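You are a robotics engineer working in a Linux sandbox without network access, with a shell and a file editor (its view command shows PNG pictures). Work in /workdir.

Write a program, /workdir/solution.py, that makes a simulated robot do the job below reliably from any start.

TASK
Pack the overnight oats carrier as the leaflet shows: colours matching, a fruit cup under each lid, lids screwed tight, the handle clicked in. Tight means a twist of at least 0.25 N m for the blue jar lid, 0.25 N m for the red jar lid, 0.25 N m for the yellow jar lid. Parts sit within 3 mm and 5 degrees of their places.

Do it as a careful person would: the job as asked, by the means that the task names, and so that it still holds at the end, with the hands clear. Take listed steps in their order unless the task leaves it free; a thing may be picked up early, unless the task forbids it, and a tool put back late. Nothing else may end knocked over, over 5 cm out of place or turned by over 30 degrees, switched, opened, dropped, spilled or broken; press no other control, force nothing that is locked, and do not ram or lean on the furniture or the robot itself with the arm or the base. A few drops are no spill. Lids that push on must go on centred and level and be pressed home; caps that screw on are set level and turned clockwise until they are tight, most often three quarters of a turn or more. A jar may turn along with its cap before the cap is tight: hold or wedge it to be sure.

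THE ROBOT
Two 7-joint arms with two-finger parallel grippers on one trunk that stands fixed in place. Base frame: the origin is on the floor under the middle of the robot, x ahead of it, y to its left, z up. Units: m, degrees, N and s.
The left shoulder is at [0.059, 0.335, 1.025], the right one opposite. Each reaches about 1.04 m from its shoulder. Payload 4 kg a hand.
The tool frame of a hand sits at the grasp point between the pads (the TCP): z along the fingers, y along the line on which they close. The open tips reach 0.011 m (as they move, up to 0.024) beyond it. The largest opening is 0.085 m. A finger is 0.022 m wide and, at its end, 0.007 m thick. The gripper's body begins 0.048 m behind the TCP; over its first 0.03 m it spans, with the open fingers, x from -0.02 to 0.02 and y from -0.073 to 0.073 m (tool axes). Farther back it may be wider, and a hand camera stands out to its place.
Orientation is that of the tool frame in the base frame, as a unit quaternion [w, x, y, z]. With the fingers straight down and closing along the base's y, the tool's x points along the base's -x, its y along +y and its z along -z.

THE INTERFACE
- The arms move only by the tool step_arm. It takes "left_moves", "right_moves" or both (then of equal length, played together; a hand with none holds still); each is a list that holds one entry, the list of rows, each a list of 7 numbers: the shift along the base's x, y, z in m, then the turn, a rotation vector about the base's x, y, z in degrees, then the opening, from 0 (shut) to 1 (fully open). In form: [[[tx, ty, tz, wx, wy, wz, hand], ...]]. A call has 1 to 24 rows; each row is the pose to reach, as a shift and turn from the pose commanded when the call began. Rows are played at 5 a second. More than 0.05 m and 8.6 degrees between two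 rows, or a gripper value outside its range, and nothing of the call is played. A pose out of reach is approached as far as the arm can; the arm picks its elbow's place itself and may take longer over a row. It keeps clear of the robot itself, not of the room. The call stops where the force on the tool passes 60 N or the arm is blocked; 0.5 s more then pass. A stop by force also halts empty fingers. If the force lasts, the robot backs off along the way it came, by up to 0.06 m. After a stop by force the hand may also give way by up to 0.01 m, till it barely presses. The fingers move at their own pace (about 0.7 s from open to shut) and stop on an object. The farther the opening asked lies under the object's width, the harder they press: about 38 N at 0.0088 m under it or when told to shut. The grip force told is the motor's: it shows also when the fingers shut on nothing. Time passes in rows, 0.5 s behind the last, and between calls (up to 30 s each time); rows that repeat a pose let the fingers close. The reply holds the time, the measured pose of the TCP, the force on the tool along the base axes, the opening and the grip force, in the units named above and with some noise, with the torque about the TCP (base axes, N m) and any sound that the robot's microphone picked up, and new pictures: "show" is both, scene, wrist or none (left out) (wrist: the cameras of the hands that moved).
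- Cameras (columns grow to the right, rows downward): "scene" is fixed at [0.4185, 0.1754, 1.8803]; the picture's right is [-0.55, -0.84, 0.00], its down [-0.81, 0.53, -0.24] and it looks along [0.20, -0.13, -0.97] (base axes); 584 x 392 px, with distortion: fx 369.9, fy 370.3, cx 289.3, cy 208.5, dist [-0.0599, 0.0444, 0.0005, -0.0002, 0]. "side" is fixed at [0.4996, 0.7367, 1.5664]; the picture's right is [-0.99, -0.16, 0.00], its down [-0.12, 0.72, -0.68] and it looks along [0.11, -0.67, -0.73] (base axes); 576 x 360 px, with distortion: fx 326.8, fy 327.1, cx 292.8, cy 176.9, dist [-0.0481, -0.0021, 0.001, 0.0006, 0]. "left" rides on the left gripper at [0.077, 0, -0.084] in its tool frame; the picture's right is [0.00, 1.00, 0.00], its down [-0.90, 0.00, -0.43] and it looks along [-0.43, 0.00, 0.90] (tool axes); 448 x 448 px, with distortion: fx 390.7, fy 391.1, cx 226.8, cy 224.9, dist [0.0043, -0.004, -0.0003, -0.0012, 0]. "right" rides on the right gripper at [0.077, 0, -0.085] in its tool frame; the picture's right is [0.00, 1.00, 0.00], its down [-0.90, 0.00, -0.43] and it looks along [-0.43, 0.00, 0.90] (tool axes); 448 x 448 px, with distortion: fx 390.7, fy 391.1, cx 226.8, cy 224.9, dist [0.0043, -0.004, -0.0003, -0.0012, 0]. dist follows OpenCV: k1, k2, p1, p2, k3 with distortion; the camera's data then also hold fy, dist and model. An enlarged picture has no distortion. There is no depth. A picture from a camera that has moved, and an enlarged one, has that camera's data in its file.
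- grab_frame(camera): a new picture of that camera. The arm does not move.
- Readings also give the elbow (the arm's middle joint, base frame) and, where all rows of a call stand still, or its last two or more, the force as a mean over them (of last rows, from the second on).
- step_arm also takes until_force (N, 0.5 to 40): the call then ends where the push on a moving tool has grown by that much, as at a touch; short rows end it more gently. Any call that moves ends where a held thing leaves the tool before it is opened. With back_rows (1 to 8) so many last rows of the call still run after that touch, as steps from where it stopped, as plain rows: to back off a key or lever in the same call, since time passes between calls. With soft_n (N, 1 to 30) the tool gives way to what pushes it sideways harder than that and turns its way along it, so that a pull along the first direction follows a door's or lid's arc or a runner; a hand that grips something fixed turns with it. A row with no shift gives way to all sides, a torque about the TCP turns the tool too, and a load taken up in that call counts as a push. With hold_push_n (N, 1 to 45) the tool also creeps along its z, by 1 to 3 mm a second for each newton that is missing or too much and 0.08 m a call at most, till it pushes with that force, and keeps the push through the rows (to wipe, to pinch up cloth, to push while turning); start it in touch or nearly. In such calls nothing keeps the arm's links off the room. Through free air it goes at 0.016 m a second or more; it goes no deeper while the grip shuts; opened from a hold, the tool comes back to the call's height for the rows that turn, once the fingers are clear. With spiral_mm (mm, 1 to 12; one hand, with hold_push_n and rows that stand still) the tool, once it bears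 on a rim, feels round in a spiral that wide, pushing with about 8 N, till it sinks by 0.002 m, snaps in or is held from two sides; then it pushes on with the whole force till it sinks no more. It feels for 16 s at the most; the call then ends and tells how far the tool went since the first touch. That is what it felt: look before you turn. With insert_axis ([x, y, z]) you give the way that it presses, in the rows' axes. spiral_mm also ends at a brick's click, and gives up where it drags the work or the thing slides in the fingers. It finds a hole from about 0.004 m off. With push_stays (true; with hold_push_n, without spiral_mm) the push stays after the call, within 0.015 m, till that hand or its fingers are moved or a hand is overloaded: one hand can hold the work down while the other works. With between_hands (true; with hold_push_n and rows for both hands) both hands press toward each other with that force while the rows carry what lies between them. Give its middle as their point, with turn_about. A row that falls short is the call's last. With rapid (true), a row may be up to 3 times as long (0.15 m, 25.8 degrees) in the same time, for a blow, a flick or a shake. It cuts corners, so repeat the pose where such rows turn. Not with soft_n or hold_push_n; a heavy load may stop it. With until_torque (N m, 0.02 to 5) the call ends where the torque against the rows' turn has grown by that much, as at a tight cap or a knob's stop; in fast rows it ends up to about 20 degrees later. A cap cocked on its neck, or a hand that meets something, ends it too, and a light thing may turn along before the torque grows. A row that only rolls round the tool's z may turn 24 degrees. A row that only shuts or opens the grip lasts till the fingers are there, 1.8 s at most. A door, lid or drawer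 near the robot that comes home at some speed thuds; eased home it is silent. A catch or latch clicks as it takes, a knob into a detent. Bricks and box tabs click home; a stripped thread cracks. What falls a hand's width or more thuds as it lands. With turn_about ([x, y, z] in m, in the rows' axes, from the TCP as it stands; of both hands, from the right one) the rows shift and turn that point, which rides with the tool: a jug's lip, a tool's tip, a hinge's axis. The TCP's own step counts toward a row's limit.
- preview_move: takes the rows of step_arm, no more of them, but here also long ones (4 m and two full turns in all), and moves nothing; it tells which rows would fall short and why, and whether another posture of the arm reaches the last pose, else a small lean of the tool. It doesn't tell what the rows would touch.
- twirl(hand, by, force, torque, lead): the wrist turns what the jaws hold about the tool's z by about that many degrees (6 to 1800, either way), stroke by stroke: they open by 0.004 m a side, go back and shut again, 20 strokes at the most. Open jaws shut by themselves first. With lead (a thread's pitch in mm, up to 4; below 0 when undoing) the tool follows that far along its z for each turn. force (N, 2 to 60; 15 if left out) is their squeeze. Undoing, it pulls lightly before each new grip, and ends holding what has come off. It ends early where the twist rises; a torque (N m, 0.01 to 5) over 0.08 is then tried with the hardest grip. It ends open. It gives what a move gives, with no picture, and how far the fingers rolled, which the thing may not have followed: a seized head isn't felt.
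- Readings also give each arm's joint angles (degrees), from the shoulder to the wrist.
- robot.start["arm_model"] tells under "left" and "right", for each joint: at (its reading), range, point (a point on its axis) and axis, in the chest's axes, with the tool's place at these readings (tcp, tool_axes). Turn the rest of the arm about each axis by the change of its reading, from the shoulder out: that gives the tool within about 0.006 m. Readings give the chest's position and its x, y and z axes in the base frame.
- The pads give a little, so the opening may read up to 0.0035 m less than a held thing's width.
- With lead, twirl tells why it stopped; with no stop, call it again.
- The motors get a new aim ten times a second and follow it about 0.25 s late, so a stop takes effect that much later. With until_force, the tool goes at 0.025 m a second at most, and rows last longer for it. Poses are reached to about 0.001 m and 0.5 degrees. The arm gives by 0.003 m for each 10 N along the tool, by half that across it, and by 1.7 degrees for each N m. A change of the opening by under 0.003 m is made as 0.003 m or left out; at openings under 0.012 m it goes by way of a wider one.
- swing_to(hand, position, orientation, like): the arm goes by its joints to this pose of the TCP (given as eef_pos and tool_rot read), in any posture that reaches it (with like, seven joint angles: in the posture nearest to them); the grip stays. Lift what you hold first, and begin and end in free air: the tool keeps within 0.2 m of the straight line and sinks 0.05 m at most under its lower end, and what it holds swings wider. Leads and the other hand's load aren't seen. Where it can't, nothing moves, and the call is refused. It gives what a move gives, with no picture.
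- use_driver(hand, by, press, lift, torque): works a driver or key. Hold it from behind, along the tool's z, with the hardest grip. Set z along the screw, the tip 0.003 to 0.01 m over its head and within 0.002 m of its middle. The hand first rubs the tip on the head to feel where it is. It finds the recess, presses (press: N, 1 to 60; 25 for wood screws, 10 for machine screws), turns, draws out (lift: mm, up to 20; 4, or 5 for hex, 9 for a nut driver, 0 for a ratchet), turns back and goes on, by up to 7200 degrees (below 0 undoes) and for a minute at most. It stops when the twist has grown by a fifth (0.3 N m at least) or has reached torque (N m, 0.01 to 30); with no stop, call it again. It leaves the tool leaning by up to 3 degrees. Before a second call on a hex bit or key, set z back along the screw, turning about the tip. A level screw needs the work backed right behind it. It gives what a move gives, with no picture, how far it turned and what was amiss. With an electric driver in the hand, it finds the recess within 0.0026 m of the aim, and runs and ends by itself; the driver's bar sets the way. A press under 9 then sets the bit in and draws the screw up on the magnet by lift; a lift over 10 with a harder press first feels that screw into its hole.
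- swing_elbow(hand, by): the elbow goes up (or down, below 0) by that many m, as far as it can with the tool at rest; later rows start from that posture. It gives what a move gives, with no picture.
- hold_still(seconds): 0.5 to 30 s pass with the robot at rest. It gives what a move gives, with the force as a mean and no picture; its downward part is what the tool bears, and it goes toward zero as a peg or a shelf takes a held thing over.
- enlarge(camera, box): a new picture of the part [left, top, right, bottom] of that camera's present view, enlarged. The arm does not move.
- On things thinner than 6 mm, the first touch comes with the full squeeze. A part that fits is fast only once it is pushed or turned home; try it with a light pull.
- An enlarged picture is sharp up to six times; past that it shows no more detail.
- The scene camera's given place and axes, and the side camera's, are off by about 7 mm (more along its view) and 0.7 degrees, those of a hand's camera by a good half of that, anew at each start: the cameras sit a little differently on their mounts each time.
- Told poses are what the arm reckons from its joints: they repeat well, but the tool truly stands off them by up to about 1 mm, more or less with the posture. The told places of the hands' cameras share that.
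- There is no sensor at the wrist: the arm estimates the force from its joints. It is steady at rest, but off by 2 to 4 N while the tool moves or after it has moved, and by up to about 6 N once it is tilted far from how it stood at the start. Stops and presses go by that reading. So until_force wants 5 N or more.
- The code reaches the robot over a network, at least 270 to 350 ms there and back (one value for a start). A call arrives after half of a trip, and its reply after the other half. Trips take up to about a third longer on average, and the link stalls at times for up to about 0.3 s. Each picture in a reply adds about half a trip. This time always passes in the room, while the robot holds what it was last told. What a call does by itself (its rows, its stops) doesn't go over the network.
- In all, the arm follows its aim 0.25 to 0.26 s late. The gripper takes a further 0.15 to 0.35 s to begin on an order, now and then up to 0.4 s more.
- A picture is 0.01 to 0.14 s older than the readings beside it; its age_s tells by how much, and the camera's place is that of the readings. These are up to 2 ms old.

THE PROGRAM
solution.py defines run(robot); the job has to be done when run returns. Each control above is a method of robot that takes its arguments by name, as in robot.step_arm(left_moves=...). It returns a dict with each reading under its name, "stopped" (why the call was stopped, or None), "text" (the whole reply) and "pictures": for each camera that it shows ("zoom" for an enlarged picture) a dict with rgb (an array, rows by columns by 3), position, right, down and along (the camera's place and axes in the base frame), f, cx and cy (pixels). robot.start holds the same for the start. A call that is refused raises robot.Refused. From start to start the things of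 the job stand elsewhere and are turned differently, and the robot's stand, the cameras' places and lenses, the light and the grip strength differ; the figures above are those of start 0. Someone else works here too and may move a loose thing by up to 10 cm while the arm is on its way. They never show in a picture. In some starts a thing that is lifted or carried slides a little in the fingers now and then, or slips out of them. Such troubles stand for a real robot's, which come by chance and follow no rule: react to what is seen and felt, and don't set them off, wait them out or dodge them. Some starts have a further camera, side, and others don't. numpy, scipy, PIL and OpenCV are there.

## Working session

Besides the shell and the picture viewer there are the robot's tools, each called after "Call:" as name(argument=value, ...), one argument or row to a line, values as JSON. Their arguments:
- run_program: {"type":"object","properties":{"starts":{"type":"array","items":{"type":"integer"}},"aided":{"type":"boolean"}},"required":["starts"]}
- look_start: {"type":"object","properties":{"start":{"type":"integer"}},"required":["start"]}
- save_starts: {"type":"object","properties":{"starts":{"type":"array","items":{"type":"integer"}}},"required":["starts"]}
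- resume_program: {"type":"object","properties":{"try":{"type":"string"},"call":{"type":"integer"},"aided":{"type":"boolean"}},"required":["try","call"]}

Start 0 reads:
time: 0.0
left_eef_pos: [0.4816, 0.2533, 1.0028]
left_tool_rot: [0.0, -0.001, 1.0, 0.0]
left_ft_force: [0.0, 0.0, 0.0]
left_ft_torque: [0.0, 0.0, 0.0]
left_finger_gap: 0.0853
left_finger_force: 0.1
left_joint angles: [-11.1, 21.5, -29.9, 91.3, 11.2, 70.3, 159.0]
left_elbow: [0.207, 0.3651, 1.4169]
right_eef_pos: [0.4421, -0.1273, 1.0994]
right_tool_rot: [0.001, 0.0, 1.0, -0.001]
right_ft_force: [0.0, 0.0, 0.0]
right_ft_torque: [0.0, 0.0, 0.0]
right_finger_gap: 0.0853
right_finger_force: 0.1
right_joint angles: [6.7, 19.1, -31.2, 76.4, 9.9, 87.1, 143.1]
right_elbow: [0.1941, -0.3209, 1.4231]
chest position: [-0.0, 0.0, 1.0248]
chest axes: [[1.0, 0.0, 0.0], [0.0, 1.0, 0.0], [0.0, 0.0, 1.0]]
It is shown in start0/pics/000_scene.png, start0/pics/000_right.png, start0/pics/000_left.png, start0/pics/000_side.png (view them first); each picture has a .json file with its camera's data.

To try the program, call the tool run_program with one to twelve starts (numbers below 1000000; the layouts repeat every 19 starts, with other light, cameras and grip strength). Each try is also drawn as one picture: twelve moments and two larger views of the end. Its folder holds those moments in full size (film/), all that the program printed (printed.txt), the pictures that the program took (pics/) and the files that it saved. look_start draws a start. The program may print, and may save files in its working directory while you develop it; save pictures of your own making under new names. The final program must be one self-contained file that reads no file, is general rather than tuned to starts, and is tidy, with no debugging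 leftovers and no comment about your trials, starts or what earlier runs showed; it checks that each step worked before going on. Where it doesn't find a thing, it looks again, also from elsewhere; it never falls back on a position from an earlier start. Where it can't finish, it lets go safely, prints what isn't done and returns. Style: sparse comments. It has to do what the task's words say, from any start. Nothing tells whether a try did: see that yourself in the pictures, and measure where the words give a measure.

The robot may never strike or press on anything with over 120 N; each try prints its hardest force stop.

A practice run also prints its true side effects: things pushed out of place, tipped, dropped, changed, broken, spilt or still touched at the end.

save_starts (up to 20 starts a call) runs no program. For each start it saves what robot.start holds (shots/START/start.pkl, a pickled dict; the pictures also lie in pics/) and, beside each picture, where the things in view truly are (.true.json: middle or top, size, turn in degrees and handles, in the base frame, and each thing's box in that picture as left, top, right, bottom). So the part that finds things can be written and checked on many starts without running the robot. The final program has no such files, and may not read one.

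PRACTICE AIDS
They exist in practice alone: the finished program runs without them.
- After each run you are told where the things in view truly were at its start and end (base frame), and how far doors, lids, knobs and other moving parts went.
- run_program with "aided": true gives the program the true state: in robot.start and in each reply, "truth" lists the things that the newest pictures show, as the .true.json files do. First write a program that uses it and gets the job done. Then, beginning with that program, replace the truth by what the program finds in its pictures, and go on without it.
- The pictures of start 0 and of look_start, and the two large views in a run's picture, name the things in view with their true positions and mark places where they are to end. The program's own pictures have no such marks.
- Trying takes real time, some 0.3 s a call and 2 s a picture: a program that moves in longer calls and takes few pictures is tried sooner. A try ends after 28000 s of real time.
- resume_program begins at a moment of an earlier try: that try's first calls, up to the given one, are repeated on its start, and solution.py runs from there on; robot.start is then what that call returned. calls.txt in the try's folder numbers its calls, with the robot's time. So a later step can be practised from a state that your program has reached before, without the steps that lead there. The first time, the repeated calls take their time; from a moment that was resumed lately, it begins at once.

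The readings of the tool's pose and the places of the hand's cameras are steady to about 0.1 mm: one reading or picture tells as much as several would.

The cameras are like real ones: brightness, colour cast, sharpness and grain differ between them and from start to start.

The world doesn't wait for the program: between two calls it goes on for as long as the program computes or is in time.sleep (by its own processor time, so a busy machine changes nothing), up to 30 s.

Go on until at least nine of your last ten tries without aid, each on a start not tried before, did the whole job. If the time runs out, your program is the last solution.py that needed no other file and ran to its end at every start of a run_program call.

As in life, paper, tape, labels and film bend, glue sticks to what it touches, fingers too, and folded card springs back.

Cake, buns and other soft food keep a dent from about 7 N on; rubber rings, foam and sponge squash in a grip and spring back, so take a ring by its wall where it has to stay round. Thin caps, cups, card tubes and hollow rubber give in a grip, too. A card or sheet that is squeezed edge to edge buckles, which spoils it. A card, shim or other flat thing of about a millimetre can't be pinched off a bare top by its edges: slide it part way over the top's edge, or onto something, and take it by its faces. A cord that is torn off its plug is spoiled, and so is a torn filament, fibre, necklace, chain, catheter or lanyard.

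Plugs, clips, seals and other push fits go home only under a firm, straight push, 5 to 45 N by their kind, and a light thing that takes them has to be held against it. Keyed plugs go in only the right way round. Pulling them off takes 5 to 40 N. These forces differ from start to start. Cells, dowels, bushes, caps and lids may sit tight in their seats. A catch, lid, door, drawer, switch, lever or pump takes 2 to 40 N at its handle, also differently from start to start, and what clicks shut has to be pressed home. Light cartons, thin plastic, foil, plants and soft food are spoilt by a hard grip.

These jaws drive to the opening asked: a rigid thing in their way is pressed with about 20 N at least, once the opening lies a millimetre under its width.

```bash
cd /workdir; ls -laR . | head -50; cat start0/pics/*.json; nproc; python3 -V; python3 -c "import cv2, scipy, numpy; print(cv2.__version__, scipy.__version__, numpy.__version__)"
```

```text
.:
total 16
drwxr-xr-x  4 agent agent 4096 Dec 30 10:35 .
drwxr-xr-x 22 root  root  4096 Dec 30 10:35 ..
drwxr-xr-x  2 agent agent 4096 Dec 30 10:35 pics
drwxr-xr-x  3 agent agent 4096 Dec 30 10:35 start0

./pics:
total 8
drwxr-xr-x 2 agent agent 4096 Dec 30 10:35 .
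drwxr-xr-x 4 agent agent 4096 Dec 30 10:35 ..

./start0:
total 12
drwxr-xr-x 3 agent agent 4096 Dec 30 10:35 .
drwxr-xr-x 4 agent agent 4096 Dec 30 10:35 ..
drwxr-xr-x 2 agent agent 4096 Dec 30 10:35 pics

./start0/pics:
total 1328
drwxr-xr-x 2 agent agent   4096 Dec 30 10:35 .
drwxr-xr-x 3 agent agent   4096 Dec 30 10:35 ..
-rw-r--r-- 1 agent agent    273 Jan  1  1970 000_left.json
-rw-r--r-- 1 agent agent 291651 Jan  1  1970 000_left.png
-rw-r--r-- 1 agent agent    276 Jan  1  1970 000_right.json
-rw-r--r-- 1 agent agent 306912 Jan  1  1970 000_right.png
-rw-r--r-- 1 agent agent    277 Jan  1  1970 000_scene.json
-rw-r--r-- 1 agent agent 378262 Jan  1  1970 000_scene.png
-rw-r--r-- 1 agent agent    275 Jan  1  1970 000_side.json
-rw-r--r-- 1 agent agent 348975 Jan  1  1970 000_side.png
{"position": [0.4047, 0.2536, 1.0882], "right": [0.0007, 1.0, 0.0009], "down": [0.9027, -0.001, 0.4303], "along": [0.4303, 0.0004, -0.9027], "f": 390.7, "cx": 226.8, "cy": 224.9, "fy": 391.1, "dist": [0.0043, -0.004, -0.0003, -0.0012, 0], "model": "radial", "age_s": 0.032}{"position": [0.3642, -0.1272, 1.1841], "right": [0.001, 1.0, -0.0014], "down": [0.9018, -0.0004, 0.4323], "along": [0.4323, -0.0017, -0.9018], "f": 390.7, "cx": 226.8, "cy": 224.9, "fy": 391.1, "dist": [0.0043, -0.004, -0.0003, -0.0012, 0], "model": "radial", "age_s": 0.049}{"position": [0.4185, 0.1754, 1.8803], "right": [-0.5453, -0.8383, 0.0], "down": [-0.8139, 0.5294, -0.2392], "along": [0.2005, -0.1304, -0.971], "f": 369.9, "cx": 289.3, "cy": 208.5, "fy": 370.3, "dist": [-0.0599, 0.0444, 0.0005, -0.0002, 0], "model": "radial", "age_s": 0.047}{"position": [0.4996, 0.7367, 1.5664], "right": [-0.9867, -0.1625, 0.0], "down": [-0.1191, 0.7233, -0.6802], "along": [0.1105, -0.6712, -0.733], "f": 326.8, "cx": 292.8, "cy":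 176.9, "fy": 327.1, "dist": [-0.0481, -0.0021, 0.001, 0.0006, 0], "model": "radial", "age_s": 0.05}2
Python 3.13.15
4.12.0 1.16.1 2.3.5
```

View /workdir/start0/pics/000_scene.png

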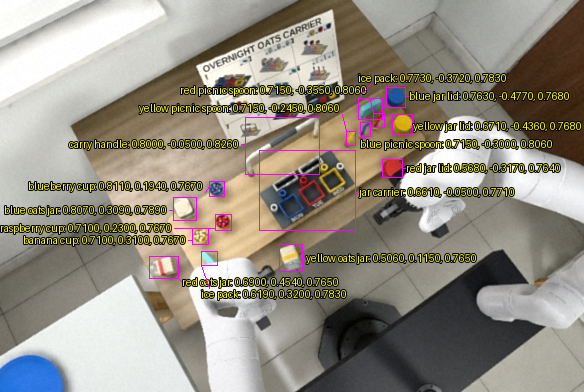

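View /workdir/start0/pics/000_right.png

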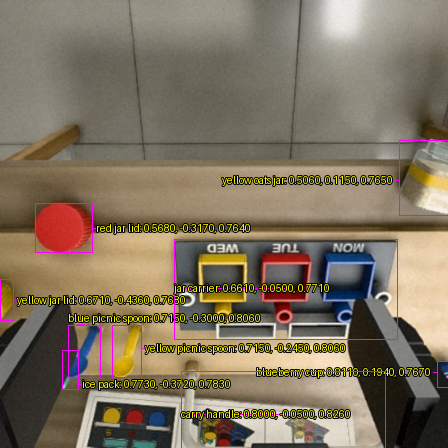

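View /workdir/start0/pics/000_left.png

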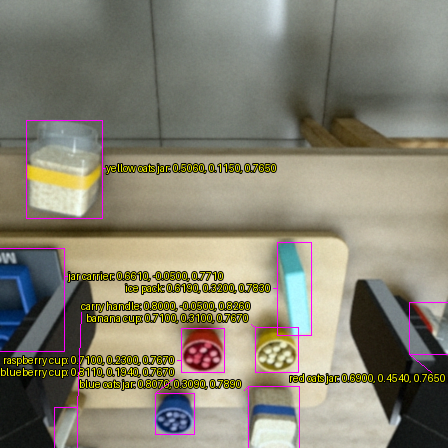

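View /workdir/start0/pics/000_side.png

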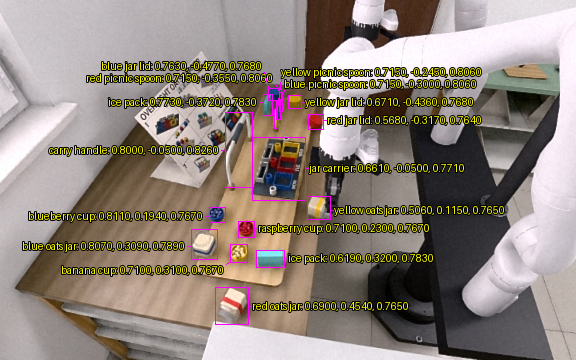

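```bash
cd /workdir; cat > solution.py <<'E'
import numpy as np
from PIL import Image
def run(robot):
    s=robot.start
    for k,v in s.items():
        if k not in('pictures',): print(k, v)
    for k,v in s['pictures'].items():
        print(k,{a:b for a,b in v.items() if a!='rgb'})
    for i,(c,b) in enumerate([('scene',[190,5,345,135]),('scene',[195,40,270,130]),('scene',[240,20,310,110]),('scene',[280,5,345,95]),('scene',[240,110,370,240]),('scene',[335,80,425,185]),('scene',[140,170,240,290]),('side',[130,45,250,195]),('side',[210,100,340,230]),('side',[180,195,300,330]),('side',[245,75,335,140])]):
        r=robot.enlarge(camera=c,box=b)
        if i==0: print(r['text'], {a:b for a,b in r['pictures']['zoom'].items() if a!='rgb'}, r['pictures']['zoom']['rgb'].shape)
E
```

```text
(no output)
```

Call:
run_program(
  starts=[0],
  aided=true,
)

```text
start 0: the program ran to its end; ended at 6 s after 11 calls; force stops 0; side effects: none; picture: runs/001_start0/film.png
truly, at the start (base frame, m): blue oats jar middle [0.807, 0.309, 0.789], turned 173.0 degrees; blueberry cup middle [0.811, 0.194, 0.767], turned -117.0 degrees; blue picnic spoon middle [0.715, -0.3, 0.806], turned -90.0 degrees; red oats jar middle [0.69, 0.454, 0.765], turned -105.0 degrees; raspberry cup middle [0.71, 0.23, 0.767], turned -90.0 degrees; red picnic spoon middle [0.715, -0.355, 0.806], turned -90.0 degrees; yellow oats jar middle [0.506, 0.115, 0.765], turned -170.0 degrees; banana cup middle [0.71, 0.31, 0.767], turned -90.0 degrees; yellow picnic spoon middle [0.715, -0.245, 0.806], turned -90.0 degrees; ice pack middle [0.773, -0.372, 0.783], turned -93.0 degrees; ice pack middle [0.619, 0.32, 0.783], turned 10.0 degrees; blue jar lid middle [0.763, -0.477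, 0.768], turned -92.0 degrees; red jar lid middle [0.568, -0.317, 0.764], turned 73.0 degrees; yellow jar lid middle [0.671, -0.436, 0.768], turned 120.0 degrees; carry handle middle [0.8, -0.05, 0.826], turned -90.0 degrees; jar carrier middle [0.661, -0.05, 0.771], turned -90.0 degrees
truly, at the end (base frame, m): blue oats jar middle [0.807, 0.309, 0.789], turned 173.0 degrees; blueberry cup middle [0.811, 0.194, 0.767], turned -117.0 degrees; blue picnic spoon middle [0.715, -0.3, 0.806], turned -90.0 degrees; red oats jar middle [0.69, 0.454, 0.765], turned -105.0 degrees; raspberry cup middle [0.71, 0.23, 0.767], turned -90.0 degrees; red picnic spoon middle [0.715, -0.355, 0.806], turned -90.0 degrees; yellow oats jar middle [0.506, 0.115, 0.765], turned -170.0 degrees; banana cup middle [0.71, 0.31, 0.767], turned -90.0 degrees; yellow picnic spoon middle [0.715, -0.245, 0.806], turned -90.0 degrees; ice pack middle [0.773, -0.372, 0.783], turned -93.0 degrees; ice pack middle [0.619, 0.32, 0.783], turned 10.0 degrees; blue jar lid middle [0.763, -0.477, 0.768], turned -92.0 degrees; red jar lid middle [0.568, -0.317, 0.764], turned 73.0 degrees; yellow jar lid middle [0.671, -0.436, 0.768], turned 120.0 degrees; carry handle middle [0.8, -0.05, 0.826], turned -90.0 degrees; jar carrier middle [0.661, -0.05, 0.771], turned -90.0 degrees
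-0.022], 'tool_axes': [[-1.0, -0.001, 0.0001], [-0.001, 1.0, 0.0008], [-0.0001, 0.0008, -1.0]]}, 'right': {'at': [6.67, 19.1, -31.17, 76.38, 9.91, 87.12, 143.12], 'range': [[-175.0, 175.0], [-126.0, 126.0], [-175.0, 175.0], [2.0, 145.0], [-175.0, 175.0], [-117.0, 117.0], [-175.0, 175.0]], 'point': [[0.06, -0.33, -0.1284], [0.0606, -0.3353, 0.0], [0.1297, -0.3337, 0.1988], [0.1944, -0.3206, 0.3987], [0.3571, -0.1906, 0.3894], [0.4416, -0.1269, 0.3842], [0.4418, -0.127, 0.2167]], 'axis': [[0.0, 0.0, 1.0], [-0.1161, 0.9932, 0.0], [-0.325, -0.038, -0.945], [-0.5851, 0.7931, 0.1693], [-0.7986, -0.5998, 0.0496], [-0.6006, 0.7995, -0.0026], [-0.0021, 0.0017, 1.0]], 'slides': [False, False, False, False, False, False, False], 'tcp': [0.4421, -0.1273, 0.0747], 'tool_axes': [[-1.0, -0.0007, -0.0021], [-0.0007, 1.0, -0.0017], [0.0021, -0.0017, -1.0]]}}
scene {'position': array([0.4185, 0.1754, 1.8803]), 'right': array([-0.5453, -0.8383,  0.    ]), 'down': array([-0.8139,  0.5294, -0.2392]), 'along': array([ 0.2005, -0.1304, -0.971 ]), 'f': 369.9, 'cx': 289.3, 'cy': 208.5, 'fy': 370.3, 'dist': array([-0.0599,  0.0444,  0.0005, -0.0002,  0.    ]), 'model': 'radial', 'age_s': 0.047}
right {'position': array([ 0.3642, -0.1272,  1.1841]), 'right': array([ 0.001 ,  1.    , -0.0014]), 'down': array([ 9.018e-01, -4.000e-04,  4.323e-01]), 'along': array([ 0.4323, -0.0017, -0.9018]), 'f': 390.7, 'cx': 226.8, 'cy': 224.9, 'fy': 391.1, 'dist': array([ 0.0043, -0.004 , -0.0003, -0.0012,  0.    ]), 'model': 'radial', 'age_s': 0.049}
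left {'position': array([0.4047, 0.2536, 1.0882]), 'right': array([7.e-04, 1.e+00, 9.e-04]), 'down': array([ 0.9027, -0.001 ,  0.4303]), 'along': array([ 4.303e-01,  4.000e-04, -9.027e-01]), 'f': 390.7, 'cx': 226.8, 'cy': 224.9, 'fy': 391.1, 'dist': array([ 0.0043, -0.004 , -0.0003, -0.0012,  0.    ]), 'model': 'radial', 'age_s': 0.032}
side {'position': array([0.4996, 0.7367, 1.5664]), 'right': array([-0.9867, -0.1625,  0.    ]), 'down': array([-0.1191,  0.7233, -0.6802]), 'along': array([ 0.1105, -0.6712, -0.733 ]), 'f': 326.8, 'cx': 292.8, 'cy': 176.9, 'fy': 327.1, 'dist': array([-0.0481, -0.0021,  0.001 ,  0.0006,  0.    ]), 'model': 'radial', 'age_s': 0.05}
2.94 times; it has an f, cx and cy of its own {'position': array([0.4185, 0.1754, 1.8803]), 'right': array([-0.5453, -0.8383,  0.    ]), 'down': array([-0.8139,  0.5294, -0.2392]), 'along': array([ 0.2005, -0.1304, -0.971 ]), 'f': 1087.1, 'cx': 357.1, 'cy': 607.8, 'age_s': 0.087} (391, 584, 3)
```

Call:
save_starts(
  starts=[0,1,2,3,4,5,6,7,8,9,10,11,12,13,14,15,16,17,18],
)

```text
shots/0: start.pkl, pics/000_scene.true.json, pics/000_right.true.json, pics/000_left.true.json, pics/000_side.true.json
shots/1: start.pkl, pics/000_scene.true.json, pics/000_right.true.json, pics/000_left.true.json, pics/000_side.true.json
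shots/2: start.pkl, pics/000_scene.true.json, pics/000_right.true.json, pics/000_left.true.json, pics/000_side.true.json
shots/3: start.pkl, pics/000_scene.true.json, pics/000_right.true.json, pics/000_left.true.json, pics/000_side.true.json
shots/4: start.pkl, pics/000_scene.true.json, pics/000_right.true.json, pics/000_left.true.json, pics/000_side.true.json
shots/5: start.pkl, pics/000_scene.true.json, pics/000_right.true.json, pics/000_left.true.json, pics/000_side.true.json
shots/6: start.pkl, pics/000_scene.true.json, pics/000_right.true.json, pics/000_left.true.json, pics/000_side.true.json
shots/7: start.pkl, pics/000_scene.true.json, pics/000_right.true.json, pics/000_left.true.json, pics/000_side.true.json
shots/8: start.pkl, pics/000_scene.true.json, pics/000_right.true.json, pics/000_left.true.json, pics/000_side.true.json
shots/9: start.pkl, pics/000_scene.true.json, pics/000_right.true.json, pics/000_left.true.json, pics/000_side.true.json
shots/10: start.pkl, pics/000_scene.true.json, pics/000_right.true.json, pics/000_left.true.json, pics/000_side.true.json
shots/11: start.pkl, pics/000_scene.true.json, pics/000_right.true.json, pics/000_left.true.json, pics/000_side.true.json
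shots/12: start.pkl, pics/000_scene.true.json, pics/000_right.true.json, pics/000_left.true.json, pics/000_side.true.json
shots/13: start.pkl, pics/000_scene.true.json, pics/000_right.true.json, pics/000_left.true.json, pics/000_side.true.json
shots/14: start.pkl, pics/000_scene.true.json, pics/000_right.true.json, pics/000_left.true.json, pics/000_side.true.json
shots/15: start.pkl, pics/000_scene.true.json, pics/000_right.true.json, pics/000_left.true.json, pics/000_side.true.json
shots/16: start.pkl, pics/000_scene.true.json, pics/000_right.true.json, pics/000_left.true.json, pics/000_side.true.json
shots/17: start.pkl, pics/000_scene.true.json, pics/000_right.true.json, pics/000_left.true.json, pics/000_side.true.json
shots/18: start.pkl, pics/000_scene.true.json, pics/000_right.true.json, pics/000_left.true.json, pics/000_side.true.json
```

```bash
cd /workdir; ls -R runs/001_start0 | head -60; cat runs/001_start0/printed.txt | cut -c1-6000; cat runs/001_start0/calls.txt; cat shots/0/pics/000_scene.true.json
```

```text
runs/001_start0:
calls.txt
film
film.png
pics
printed.txt
solution.py

runs/001_start0/film:
00_0s.png
01_0s.png
02_0s.png
03_5s.png
04_5s.png
05_5s.png
06_5s.png
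07_5s.png
08_5s.png
09_6s.png
10_6s.png
11_6s.png

runs/001_start0/pics:
000_left.json
000_left.png
000_right.json
000_right.png
000_scene.json
000_scene.png
000_side.json
000_side.png
001_zoom.json
001_zoom.png
002_zoom.json
002_zoom.png
003_zoom.json
003_zoom.png
004_zoom.json
004_zoom.png
005_zoom.json
005_zoom.png
006_zoom.json
006_zoom.png
007_zoom.json
007_zoom.png
008_zoom.json
008_zoom.png
009_zoom.json
009_zoom.png
010_zoom.json
010_zoom.png
012_zoom.json
012_zoom.png
stopped None
text time: 0.0
left_eef_pos: [0.4816, 0.2533, 1.0028]
left_tool_rot: [0.0, -0.001, 1.0, 0.0]
left_ft_force: [0.0, 0.0, 0.0]
left_ft_torque: [0.0, 0.0, 0.0]
left_finger_gap: 0.0853
left_finger_force: 0.1
left_joint angles: [-11.1, 21.5, -29.9, 91.3, 11.2, 70.3, 159.0]
left_elbow: [0.207, 0.3651, 1.4169]
right_eef_pos: [0.4421, -0.1273, 1.0994]
right_tool_rot: [0.001, 0.0, 1.0, -0.001]
right_ft_force: [0.0, 0.0, 0.0]
right_ft_torque: [0.0, 0.0, 0.0]
right_finger_gap: 0.0853
right_finger_force: 0.1
right_joint angles: [6.7, 19.1, -31.2, 76.4, 9.9, 87.1, 143.1]
right_elbow: [0.1941, -0.3209, 1.4231]
chest position: [-0.0, 0.0, 1.0248]
chest axes: [[1.0, 0.0, 0.0], [0.0, 1.0, 0.0], [0.0, 0.0, 1.0]]
time 0.0
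left_eef_pos [0.4816, 0.2533, 1.0028]
left_tool_rot [0.0, -0.001, 1.0, 0.0]
left_ft_force [0.0, 0.0, 0.0]
left_ft_torque [0.0, 0.0, 0.0]
left_finger_gap 0.0853
left_finger_force 0.1
left_joint angles [-11.1, 21.5, -29.9, 91.3, 11.2, 70.3, 159.0]
left_elbow [0.207, 0.3651, 1.4169]
right_eef_pos [0.4421, -0.1273, 1.0994]
right_tool_rot [0.001, 0.0, 1.0, -0.001]
right_ft_force [0.0, 0.0, 0.0]
right_ft_torque [0.0, 0.0, 0.0]
right_finger_gap 0.0853
right_finger_force 0.1
right_joint angles [6.7, 19.1, -31.2, 76.4, 9.9, 87.1, 143.1]
right_elbow [0.1941, -0.3209, 1.4231]
chest position [-0.0, 0.0, 1.0248]
chest axes [[1.0, 0.0, 0.0], [0.0, 1.0, 0.0], [0.0, 0.0, 1.0]]
truth [{'name': 'blue oats jar', 'centre': [0.807, 0.309, 0.789], 'size': [0.051, 0.051, 0.07], 'yaw': 173.0, 'tilt': 0, 'foot_top_z': [0.754, 0.824]}, {'name': 'blueberry cup', 'centre': [0.811, 0.194, 0.767], 'size': [0.045, 0.045, 0.026], 'yaw': -117.0, 'tilt': 0, 'foot_top_z': [0.754, 0.78]}, {'name': 'blue picnic spoon', 'centre': [0.715, -0.3, 0.806], 'size': [0.024, 0.012, 0.104], 'yaw': -90.0, 'tilt': 0, 'foot_top_z': [0.754, 0.858]}, {'name': 'red oats jar', 'centre': [0.69, 0.454, 0.765], 'size': [0.051, 0.051, 0.07], 'yaw': -105.0, 'tilt': 89, 'foot_top_z': [0.739, 0.791]}, {'name': 'raspberry cup', 'centre': [0.71, 0.23, 0.767], 'size': [0.045, 0.045, 0.026], 'yaw': -90.0, 'tilt': 0, 'foot_top_z': [0.754, 0.78]}, {'name': 'red picnic spoon', 'centre': [0.715, -0.355, 0.806], 'size': [0.024, 0.012, 0.104], 'yaw': -90.0, 'tilt': 0, 'foot_top_z': [0.754, 0.858]}, {'name': 'yellow oats jar', 'centre': [0.506, 0.115, 0.765], 'size': [0.051, 0.051, 0.07], 'yaw': -170.0, 'tilt': 90, 'foot_top_z': [0.739, 0.79]}, {'name': 'banana cup', 'centre': [0.71, 0.31, 0.767], 'size': [0.045, 0.045, 0.026], 'yaw': -90.0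, 'tilt': 0, 'foot_top_z': [0.754, 0.78]}, {'name': 'yellow picnic spoon', 'centre': [0.715, -0.245, 0.806], 'size': [0.024, 0.012, 0.104], 'yaw': -90.0, 'tilt': 0, 'foot_top_z': [0.754, 0.858]}, {'name': 'ice pack', 'centre': [0.773, -0.372, 0.783], 'size': [0.07, 0.018, 0.058], 'yaw': -93.0, 'tilt': 0, 'foot_top_z': [0.754, 0.812]}, {'name': 'ice pack', 'centre': [0.619, 0.32, 0.783], 'size': [0.07, 0.018, 0.058], 'yaw': 10.0, 'tilt': 0, 'foot_top_z': [0.754, 0.812]}, {'name': 'blue jar lid', 'centre': [0.763, -0.477, 0.768], 'size': [0.057, 0.057, 0.029], 'yaw': -92.0, 'tilt': 0, 'foot_top_z': [0.754, 0.783]}, {'name': 'red jar lid', 'centre': [0.568, -0.317, 0.764], 'size': [0.057, 0.057, 0.029], 'yaw': 73.0, 'tilt': 23, 'foot_top_z': [0.737, 0.792]}, {'name': 'yellow jar lid', 'centre': [0.671, -0.436, 0.768], 'size': [0.057, 0.057, 0.029], 'yaw': 120.0, 'tilt': 0, 'foot_top_z': [0.754, 0.783]}, {'name': 'carry handle', 'centre': [0.8, -0.05, 0.826], 'size': [0.263, 0.02, 0.145], 'yaw': -90.0, 'tilt': 0, 'foot_top_z': [0.754, 0.899]}, {'name': 'jar carrier', 'centre': [0.661, -0.05, 0.771], 'size': [0.276, 0.14, 0.034], 'yaw': -90.0, 'tilt': 0, 'foot_top_z': [0.754, 0.788]}]
arm_model {'left': {'at': [-11.05, 21.51, -29.91, 91.26, 11.25, 70.25, 158.99], 'range': [[-175.0, 175.0], [-126.0, 126.0], [-175.0, 175.0], [2.0, 145.0], [-175.0, 175.0], [-117.0, 117.0], [-175.0, 175.0]], 'point': [[0.06, 0.33, -0.1284], [0.059, 0.3353, 0.0], [0.1335, 0.3563, 0.1957], [0.2073, 0.3651, 0.3926], [0.3887, 0.289, 0.3233], [0.4817, 0.2532, 0.2875], [0.4816, 0.2532, 0.12]], 'axis': [[0.0, 0.0, -1.0], [-0.1917, 0.9815, 0.0], [0.3599, 0.0703, 0.9304], [0.2892, 0.9396, -0.1829], [0.8789, -0.3363, -0.3382], [0.3576, 0.9339, 0.0007], [-0.0001, 0.0008, -1.0]], 'slides': [False, False, False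, False, False, False, False], 'tcp': [0.4816, 0.2533, -0.022], 'tool_axes': [[-1.0, -0.001, 0.0001], [-0.001, 1.0, 0.0008], [-0.0001, 0.0008, -1.0]]}, 'right': {'at': [6.67, 19.1, -31.17, 76.38, 9.91, 87.12, 143.12], 'range': [[-175.0, 175.0], [-126.0, 126.0], [-175.0, 175.0], [2.0, 145.0], [-175.0, 175.0], [-117.0, 117.0], [-175.0, 175.0]], 'point': [[0.06, -0.33, -0.1284], [0.0606, -0.3353, 0.0], [0.1297, -0.3337, 0.1988], [0.1944, -0.3206, 0.3987], [0.3571, -0.1906, 0.3894], [0.4416, -0.1269, 0.3842], [0.4418, -0.127, 0.2167]], 'axis': [[0.0, 0.0, 1.0], [-0.1161, 0.9932, 0.0], [-0.325, -0.038, -0.945], [-0.5851, 0.7931, 0.1693], [-0.7986, -0.5998, 0.0496], [-0.6006, 0.7995, -0.0026], [-0.0021, 0.0017, 1.0]], 'slides': [False, False, False, False, False, False, False], 'tcp': [0.4421, -0.1273, 0.0747], 'tool_axes': [[-1.0, -0.0007, -0.0021], [-0.0007, 1.0, -0.0017], [0.0021, -0.0017, -1.0]]}}
scene {'position': array([0.4185, 0.1754, 1.8803]), 'right': array([-0.5453, -0.8383,  0.    ]), 'down': array([-0.8139,  0.5294, -0.2392]), 'along': array([ 0.2005, -0.1304, -0.971 ]), 'f': 369.9, 'cx': 289.3, 'cy': 208.5, 'fy': 370.3, 'dist': array([-0.0599,  0.0444,  0.0005, -0.0002,  0.    ]), 'model': 'radial', 'age_s': 0.047}
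right {'position': array([ 0.3642, -0.1272,  1.1841]), 'right': array([ 0.001 ,  1.    , -0.0014]), 'down': array([ 9.018e-01, -4.000e-04,  4.323e-01]), 'along': array([ 0.4323, -0.0017, -0.9018]), 'f': 390.7, 'cx': 226.8, 'cy': 224.9, 'fy': 391.1, 'dist': array([ 0.0043, -0.004 , -0.0003, -0.0012,  0.    ]), 'model': 'radial', 'age_s': 0.049}
left {'position': array([0.4047, 0.2536, 1.0882]), 'right': array([7.e-04, 1.e+00, 9.e-04]), 'down': array([ 0.9027, -0.001 ,  0.4303]), 'along': array([ 4.303e-01,  4.000e-04, -9.027e-01]), 'f': 390.7, 'cx': 226.8, 'cy': 224.9, 'fy': 391.1, 'dist': array([ 0.0043, -0.004 , -0.0003, -0.0012,  0.    ]), 'model': 'radial', 'age_s': 0.032}
side {'position': array([0.4996, 0.7367, 1.5664]), 'right': array([-0.9867, -0.1625,  0.    ]), 'down': array([-0.1191,  0.7233, -0.6802]), 'along': array([ 0.1105, -0.6712, -0.733 ]), 'f': 326.8, 'cx': 292.8, 'cy': 176.9, 'fy': 327.1, 'dist': array([-0.0481, -0.0021,  0.001 ,  0.0006,  0.    ]), 'model': 'radial', 'age_s': 0.05}
2.94 times; it has an f, cx and cy of its own {'position': array([0.4185, 0.1754, 1.8803]), 'right': array([-0.5453, -0.8383,  0.    ]), 'down': array([-0.8139,  0.5294, -0.2392]), 'along': array([ 0.2005, -0.1304, -0.971 ]), 'f': 1087.1, 'cx': 357.1, 'cy': 607.8, 'age_s': 0.087} (391, 584, 3)
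1 0.2 s enlarge
2 0.8 s enlarge
3 1.3 s enlarge
4 1.9 s enlarge
5 2.4 s enlarge
6 3.0 s enlarge
7 3.5 s enlarge
8 4.1 s enlarge
9 4.6 s enlarge
10 5.2 s enlarge
11 5.8 s enlarge
{"time_s": 0.0, "things": [{"name": "blue oats jar", "centre": [0.807, 0.309, 0.789], "size": [0.051, 0.051, 0.07], "yaw": 173.0, "tilt": 0, "foot_top_z": [0.754, 0.824], "box": [173, 197, 196, 220]}, {"name": "blueberry cup", "centre": [0.811, 0.194, 0.767], "size": [0.045, 0.045, 0.026], "yaw": -117.0, "tilt": 0, "foot_top_z": [0.754, 0.78], "box": [209, 181, 224, 196]}, {"name": "blue picnic spoon", "centre": [0.715, -0.3, 0.806], "size": [0.024, 0.012, 0.104], "yaw": -90.0, "tilt": 0, "foot_top_z": [0.754, 0.858], "box": [360, 122, 370, 136]}, {"name": "red oats jar", "centre": [0.69, 0.454, 0.765], "size": [0.051, 0.051, 0.07], "yaw": -105.0, "tilt": 89, "foot_top_z": [0.739, 0.791], "box": [149, 256, 178, 278]}, {"name": "raspberry cup", "centre": [0.71, 0.23, 0.767], "size": [0.045, 0.045, 0.026], "yaw": -90.0, "tilt": 0, "foot_top_z": [0.754, 0.78], "box": [215, 214, 231, 230]}, {"name": "red picnic spoon", "centre": [0.715, -0.355, 0.806], "size": [0.024, 0.012, 0.104], "yaw": -90.0, "tilt": 0, "foot_top_z": [0.754, 0.858], "box": [373, 113, 384, 127]}, {"name": "yellow oats jar", "centre": [0.506, 0.115, 0.765], "size": [0.051, 0.051, 0.07], "yaw": -170.0, "tilt": 90, "foot_top_z": [0.739, 0.79], "box": [279, 244, 302, 271]}, {"name": "banana cup", "centre": [0.71, 0.31, 0.767], "size": [0.045, 0.045, 0.026], "yaw": -90.0, "tilt": 0, "foot_top_z": [0.754, 0.78], "box": [192, 228, 208, 244]}, {"name": "yellow picnic spoon", "centre": [0.715, -0.245, 0.806], "size": [0.024, 0.012, 0.104], "yaw": -90.0, "tilt": 0, "foot_top_z": [0.754, 0.858], "box": [346, 131, 355, 145]}, {"name": "ice pack",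 "centre": [0.773, -0.372, 0.783], "size": [0.07, 0.018, 0.058], "yaw": -93.0, "tilt": 0, "foot_top_z": [0.754, 0.812], "box": [358, 98, 382, 119]}, {"name": "ice pack", "centre": [0.619, 0.32, 0.783], "size": [0.07, 0.018, 0.058], "yaw": 10.0, "tilt": 0, "foot_top_z": [0.754, 0.812], "box": [201, 251, 217, 265]}, {"name": "blue jar lid", "centre": [0.763, -0.477, 0.768], "size": [0.057, 0.057, 0.029], "yaw": -92.0, "tilt": 0, "foot_top_z": [0.754, 0.783], "box": [386, 87, 405, 107]}, {"name": "red jar lid", "centre": [0.568, -0.317, 0.764], "size": [0.057, 0.057, 0.029], "yaw": 73.0, "tilt": 23, "foot_top_z": [0.737, 0.792], "box": [382, 159, 402, 177]}, {"name": "yellow jar lid", "centre": [0.671, -0.436, 0.768], "size": [0.057, 0.057, 0.029], "yaw": 120.0, "tilt": 0, "foot_top_z": [0.754, 0.783], "box": [392, 114, 412, 134]}, {"name": "carry handle", "centre": [0.8, -0.05, 0.826], "size": [0.263, 0.02, 0.145], "yaw": -90.0, "tilt": 0, "foot_top_z": [0.754, 0.899], "box": [245, 117, 319, 174]}, {"name": "jar carrier", "centre": [0.661, -0.05, 0.771], "size": [0.276, 0.14, 0.034], "yaw": -90.0, "tilt": 0, "foot_top_z": [0.754, 0.788], "box": [259, 150, 355, 230]}]}
```

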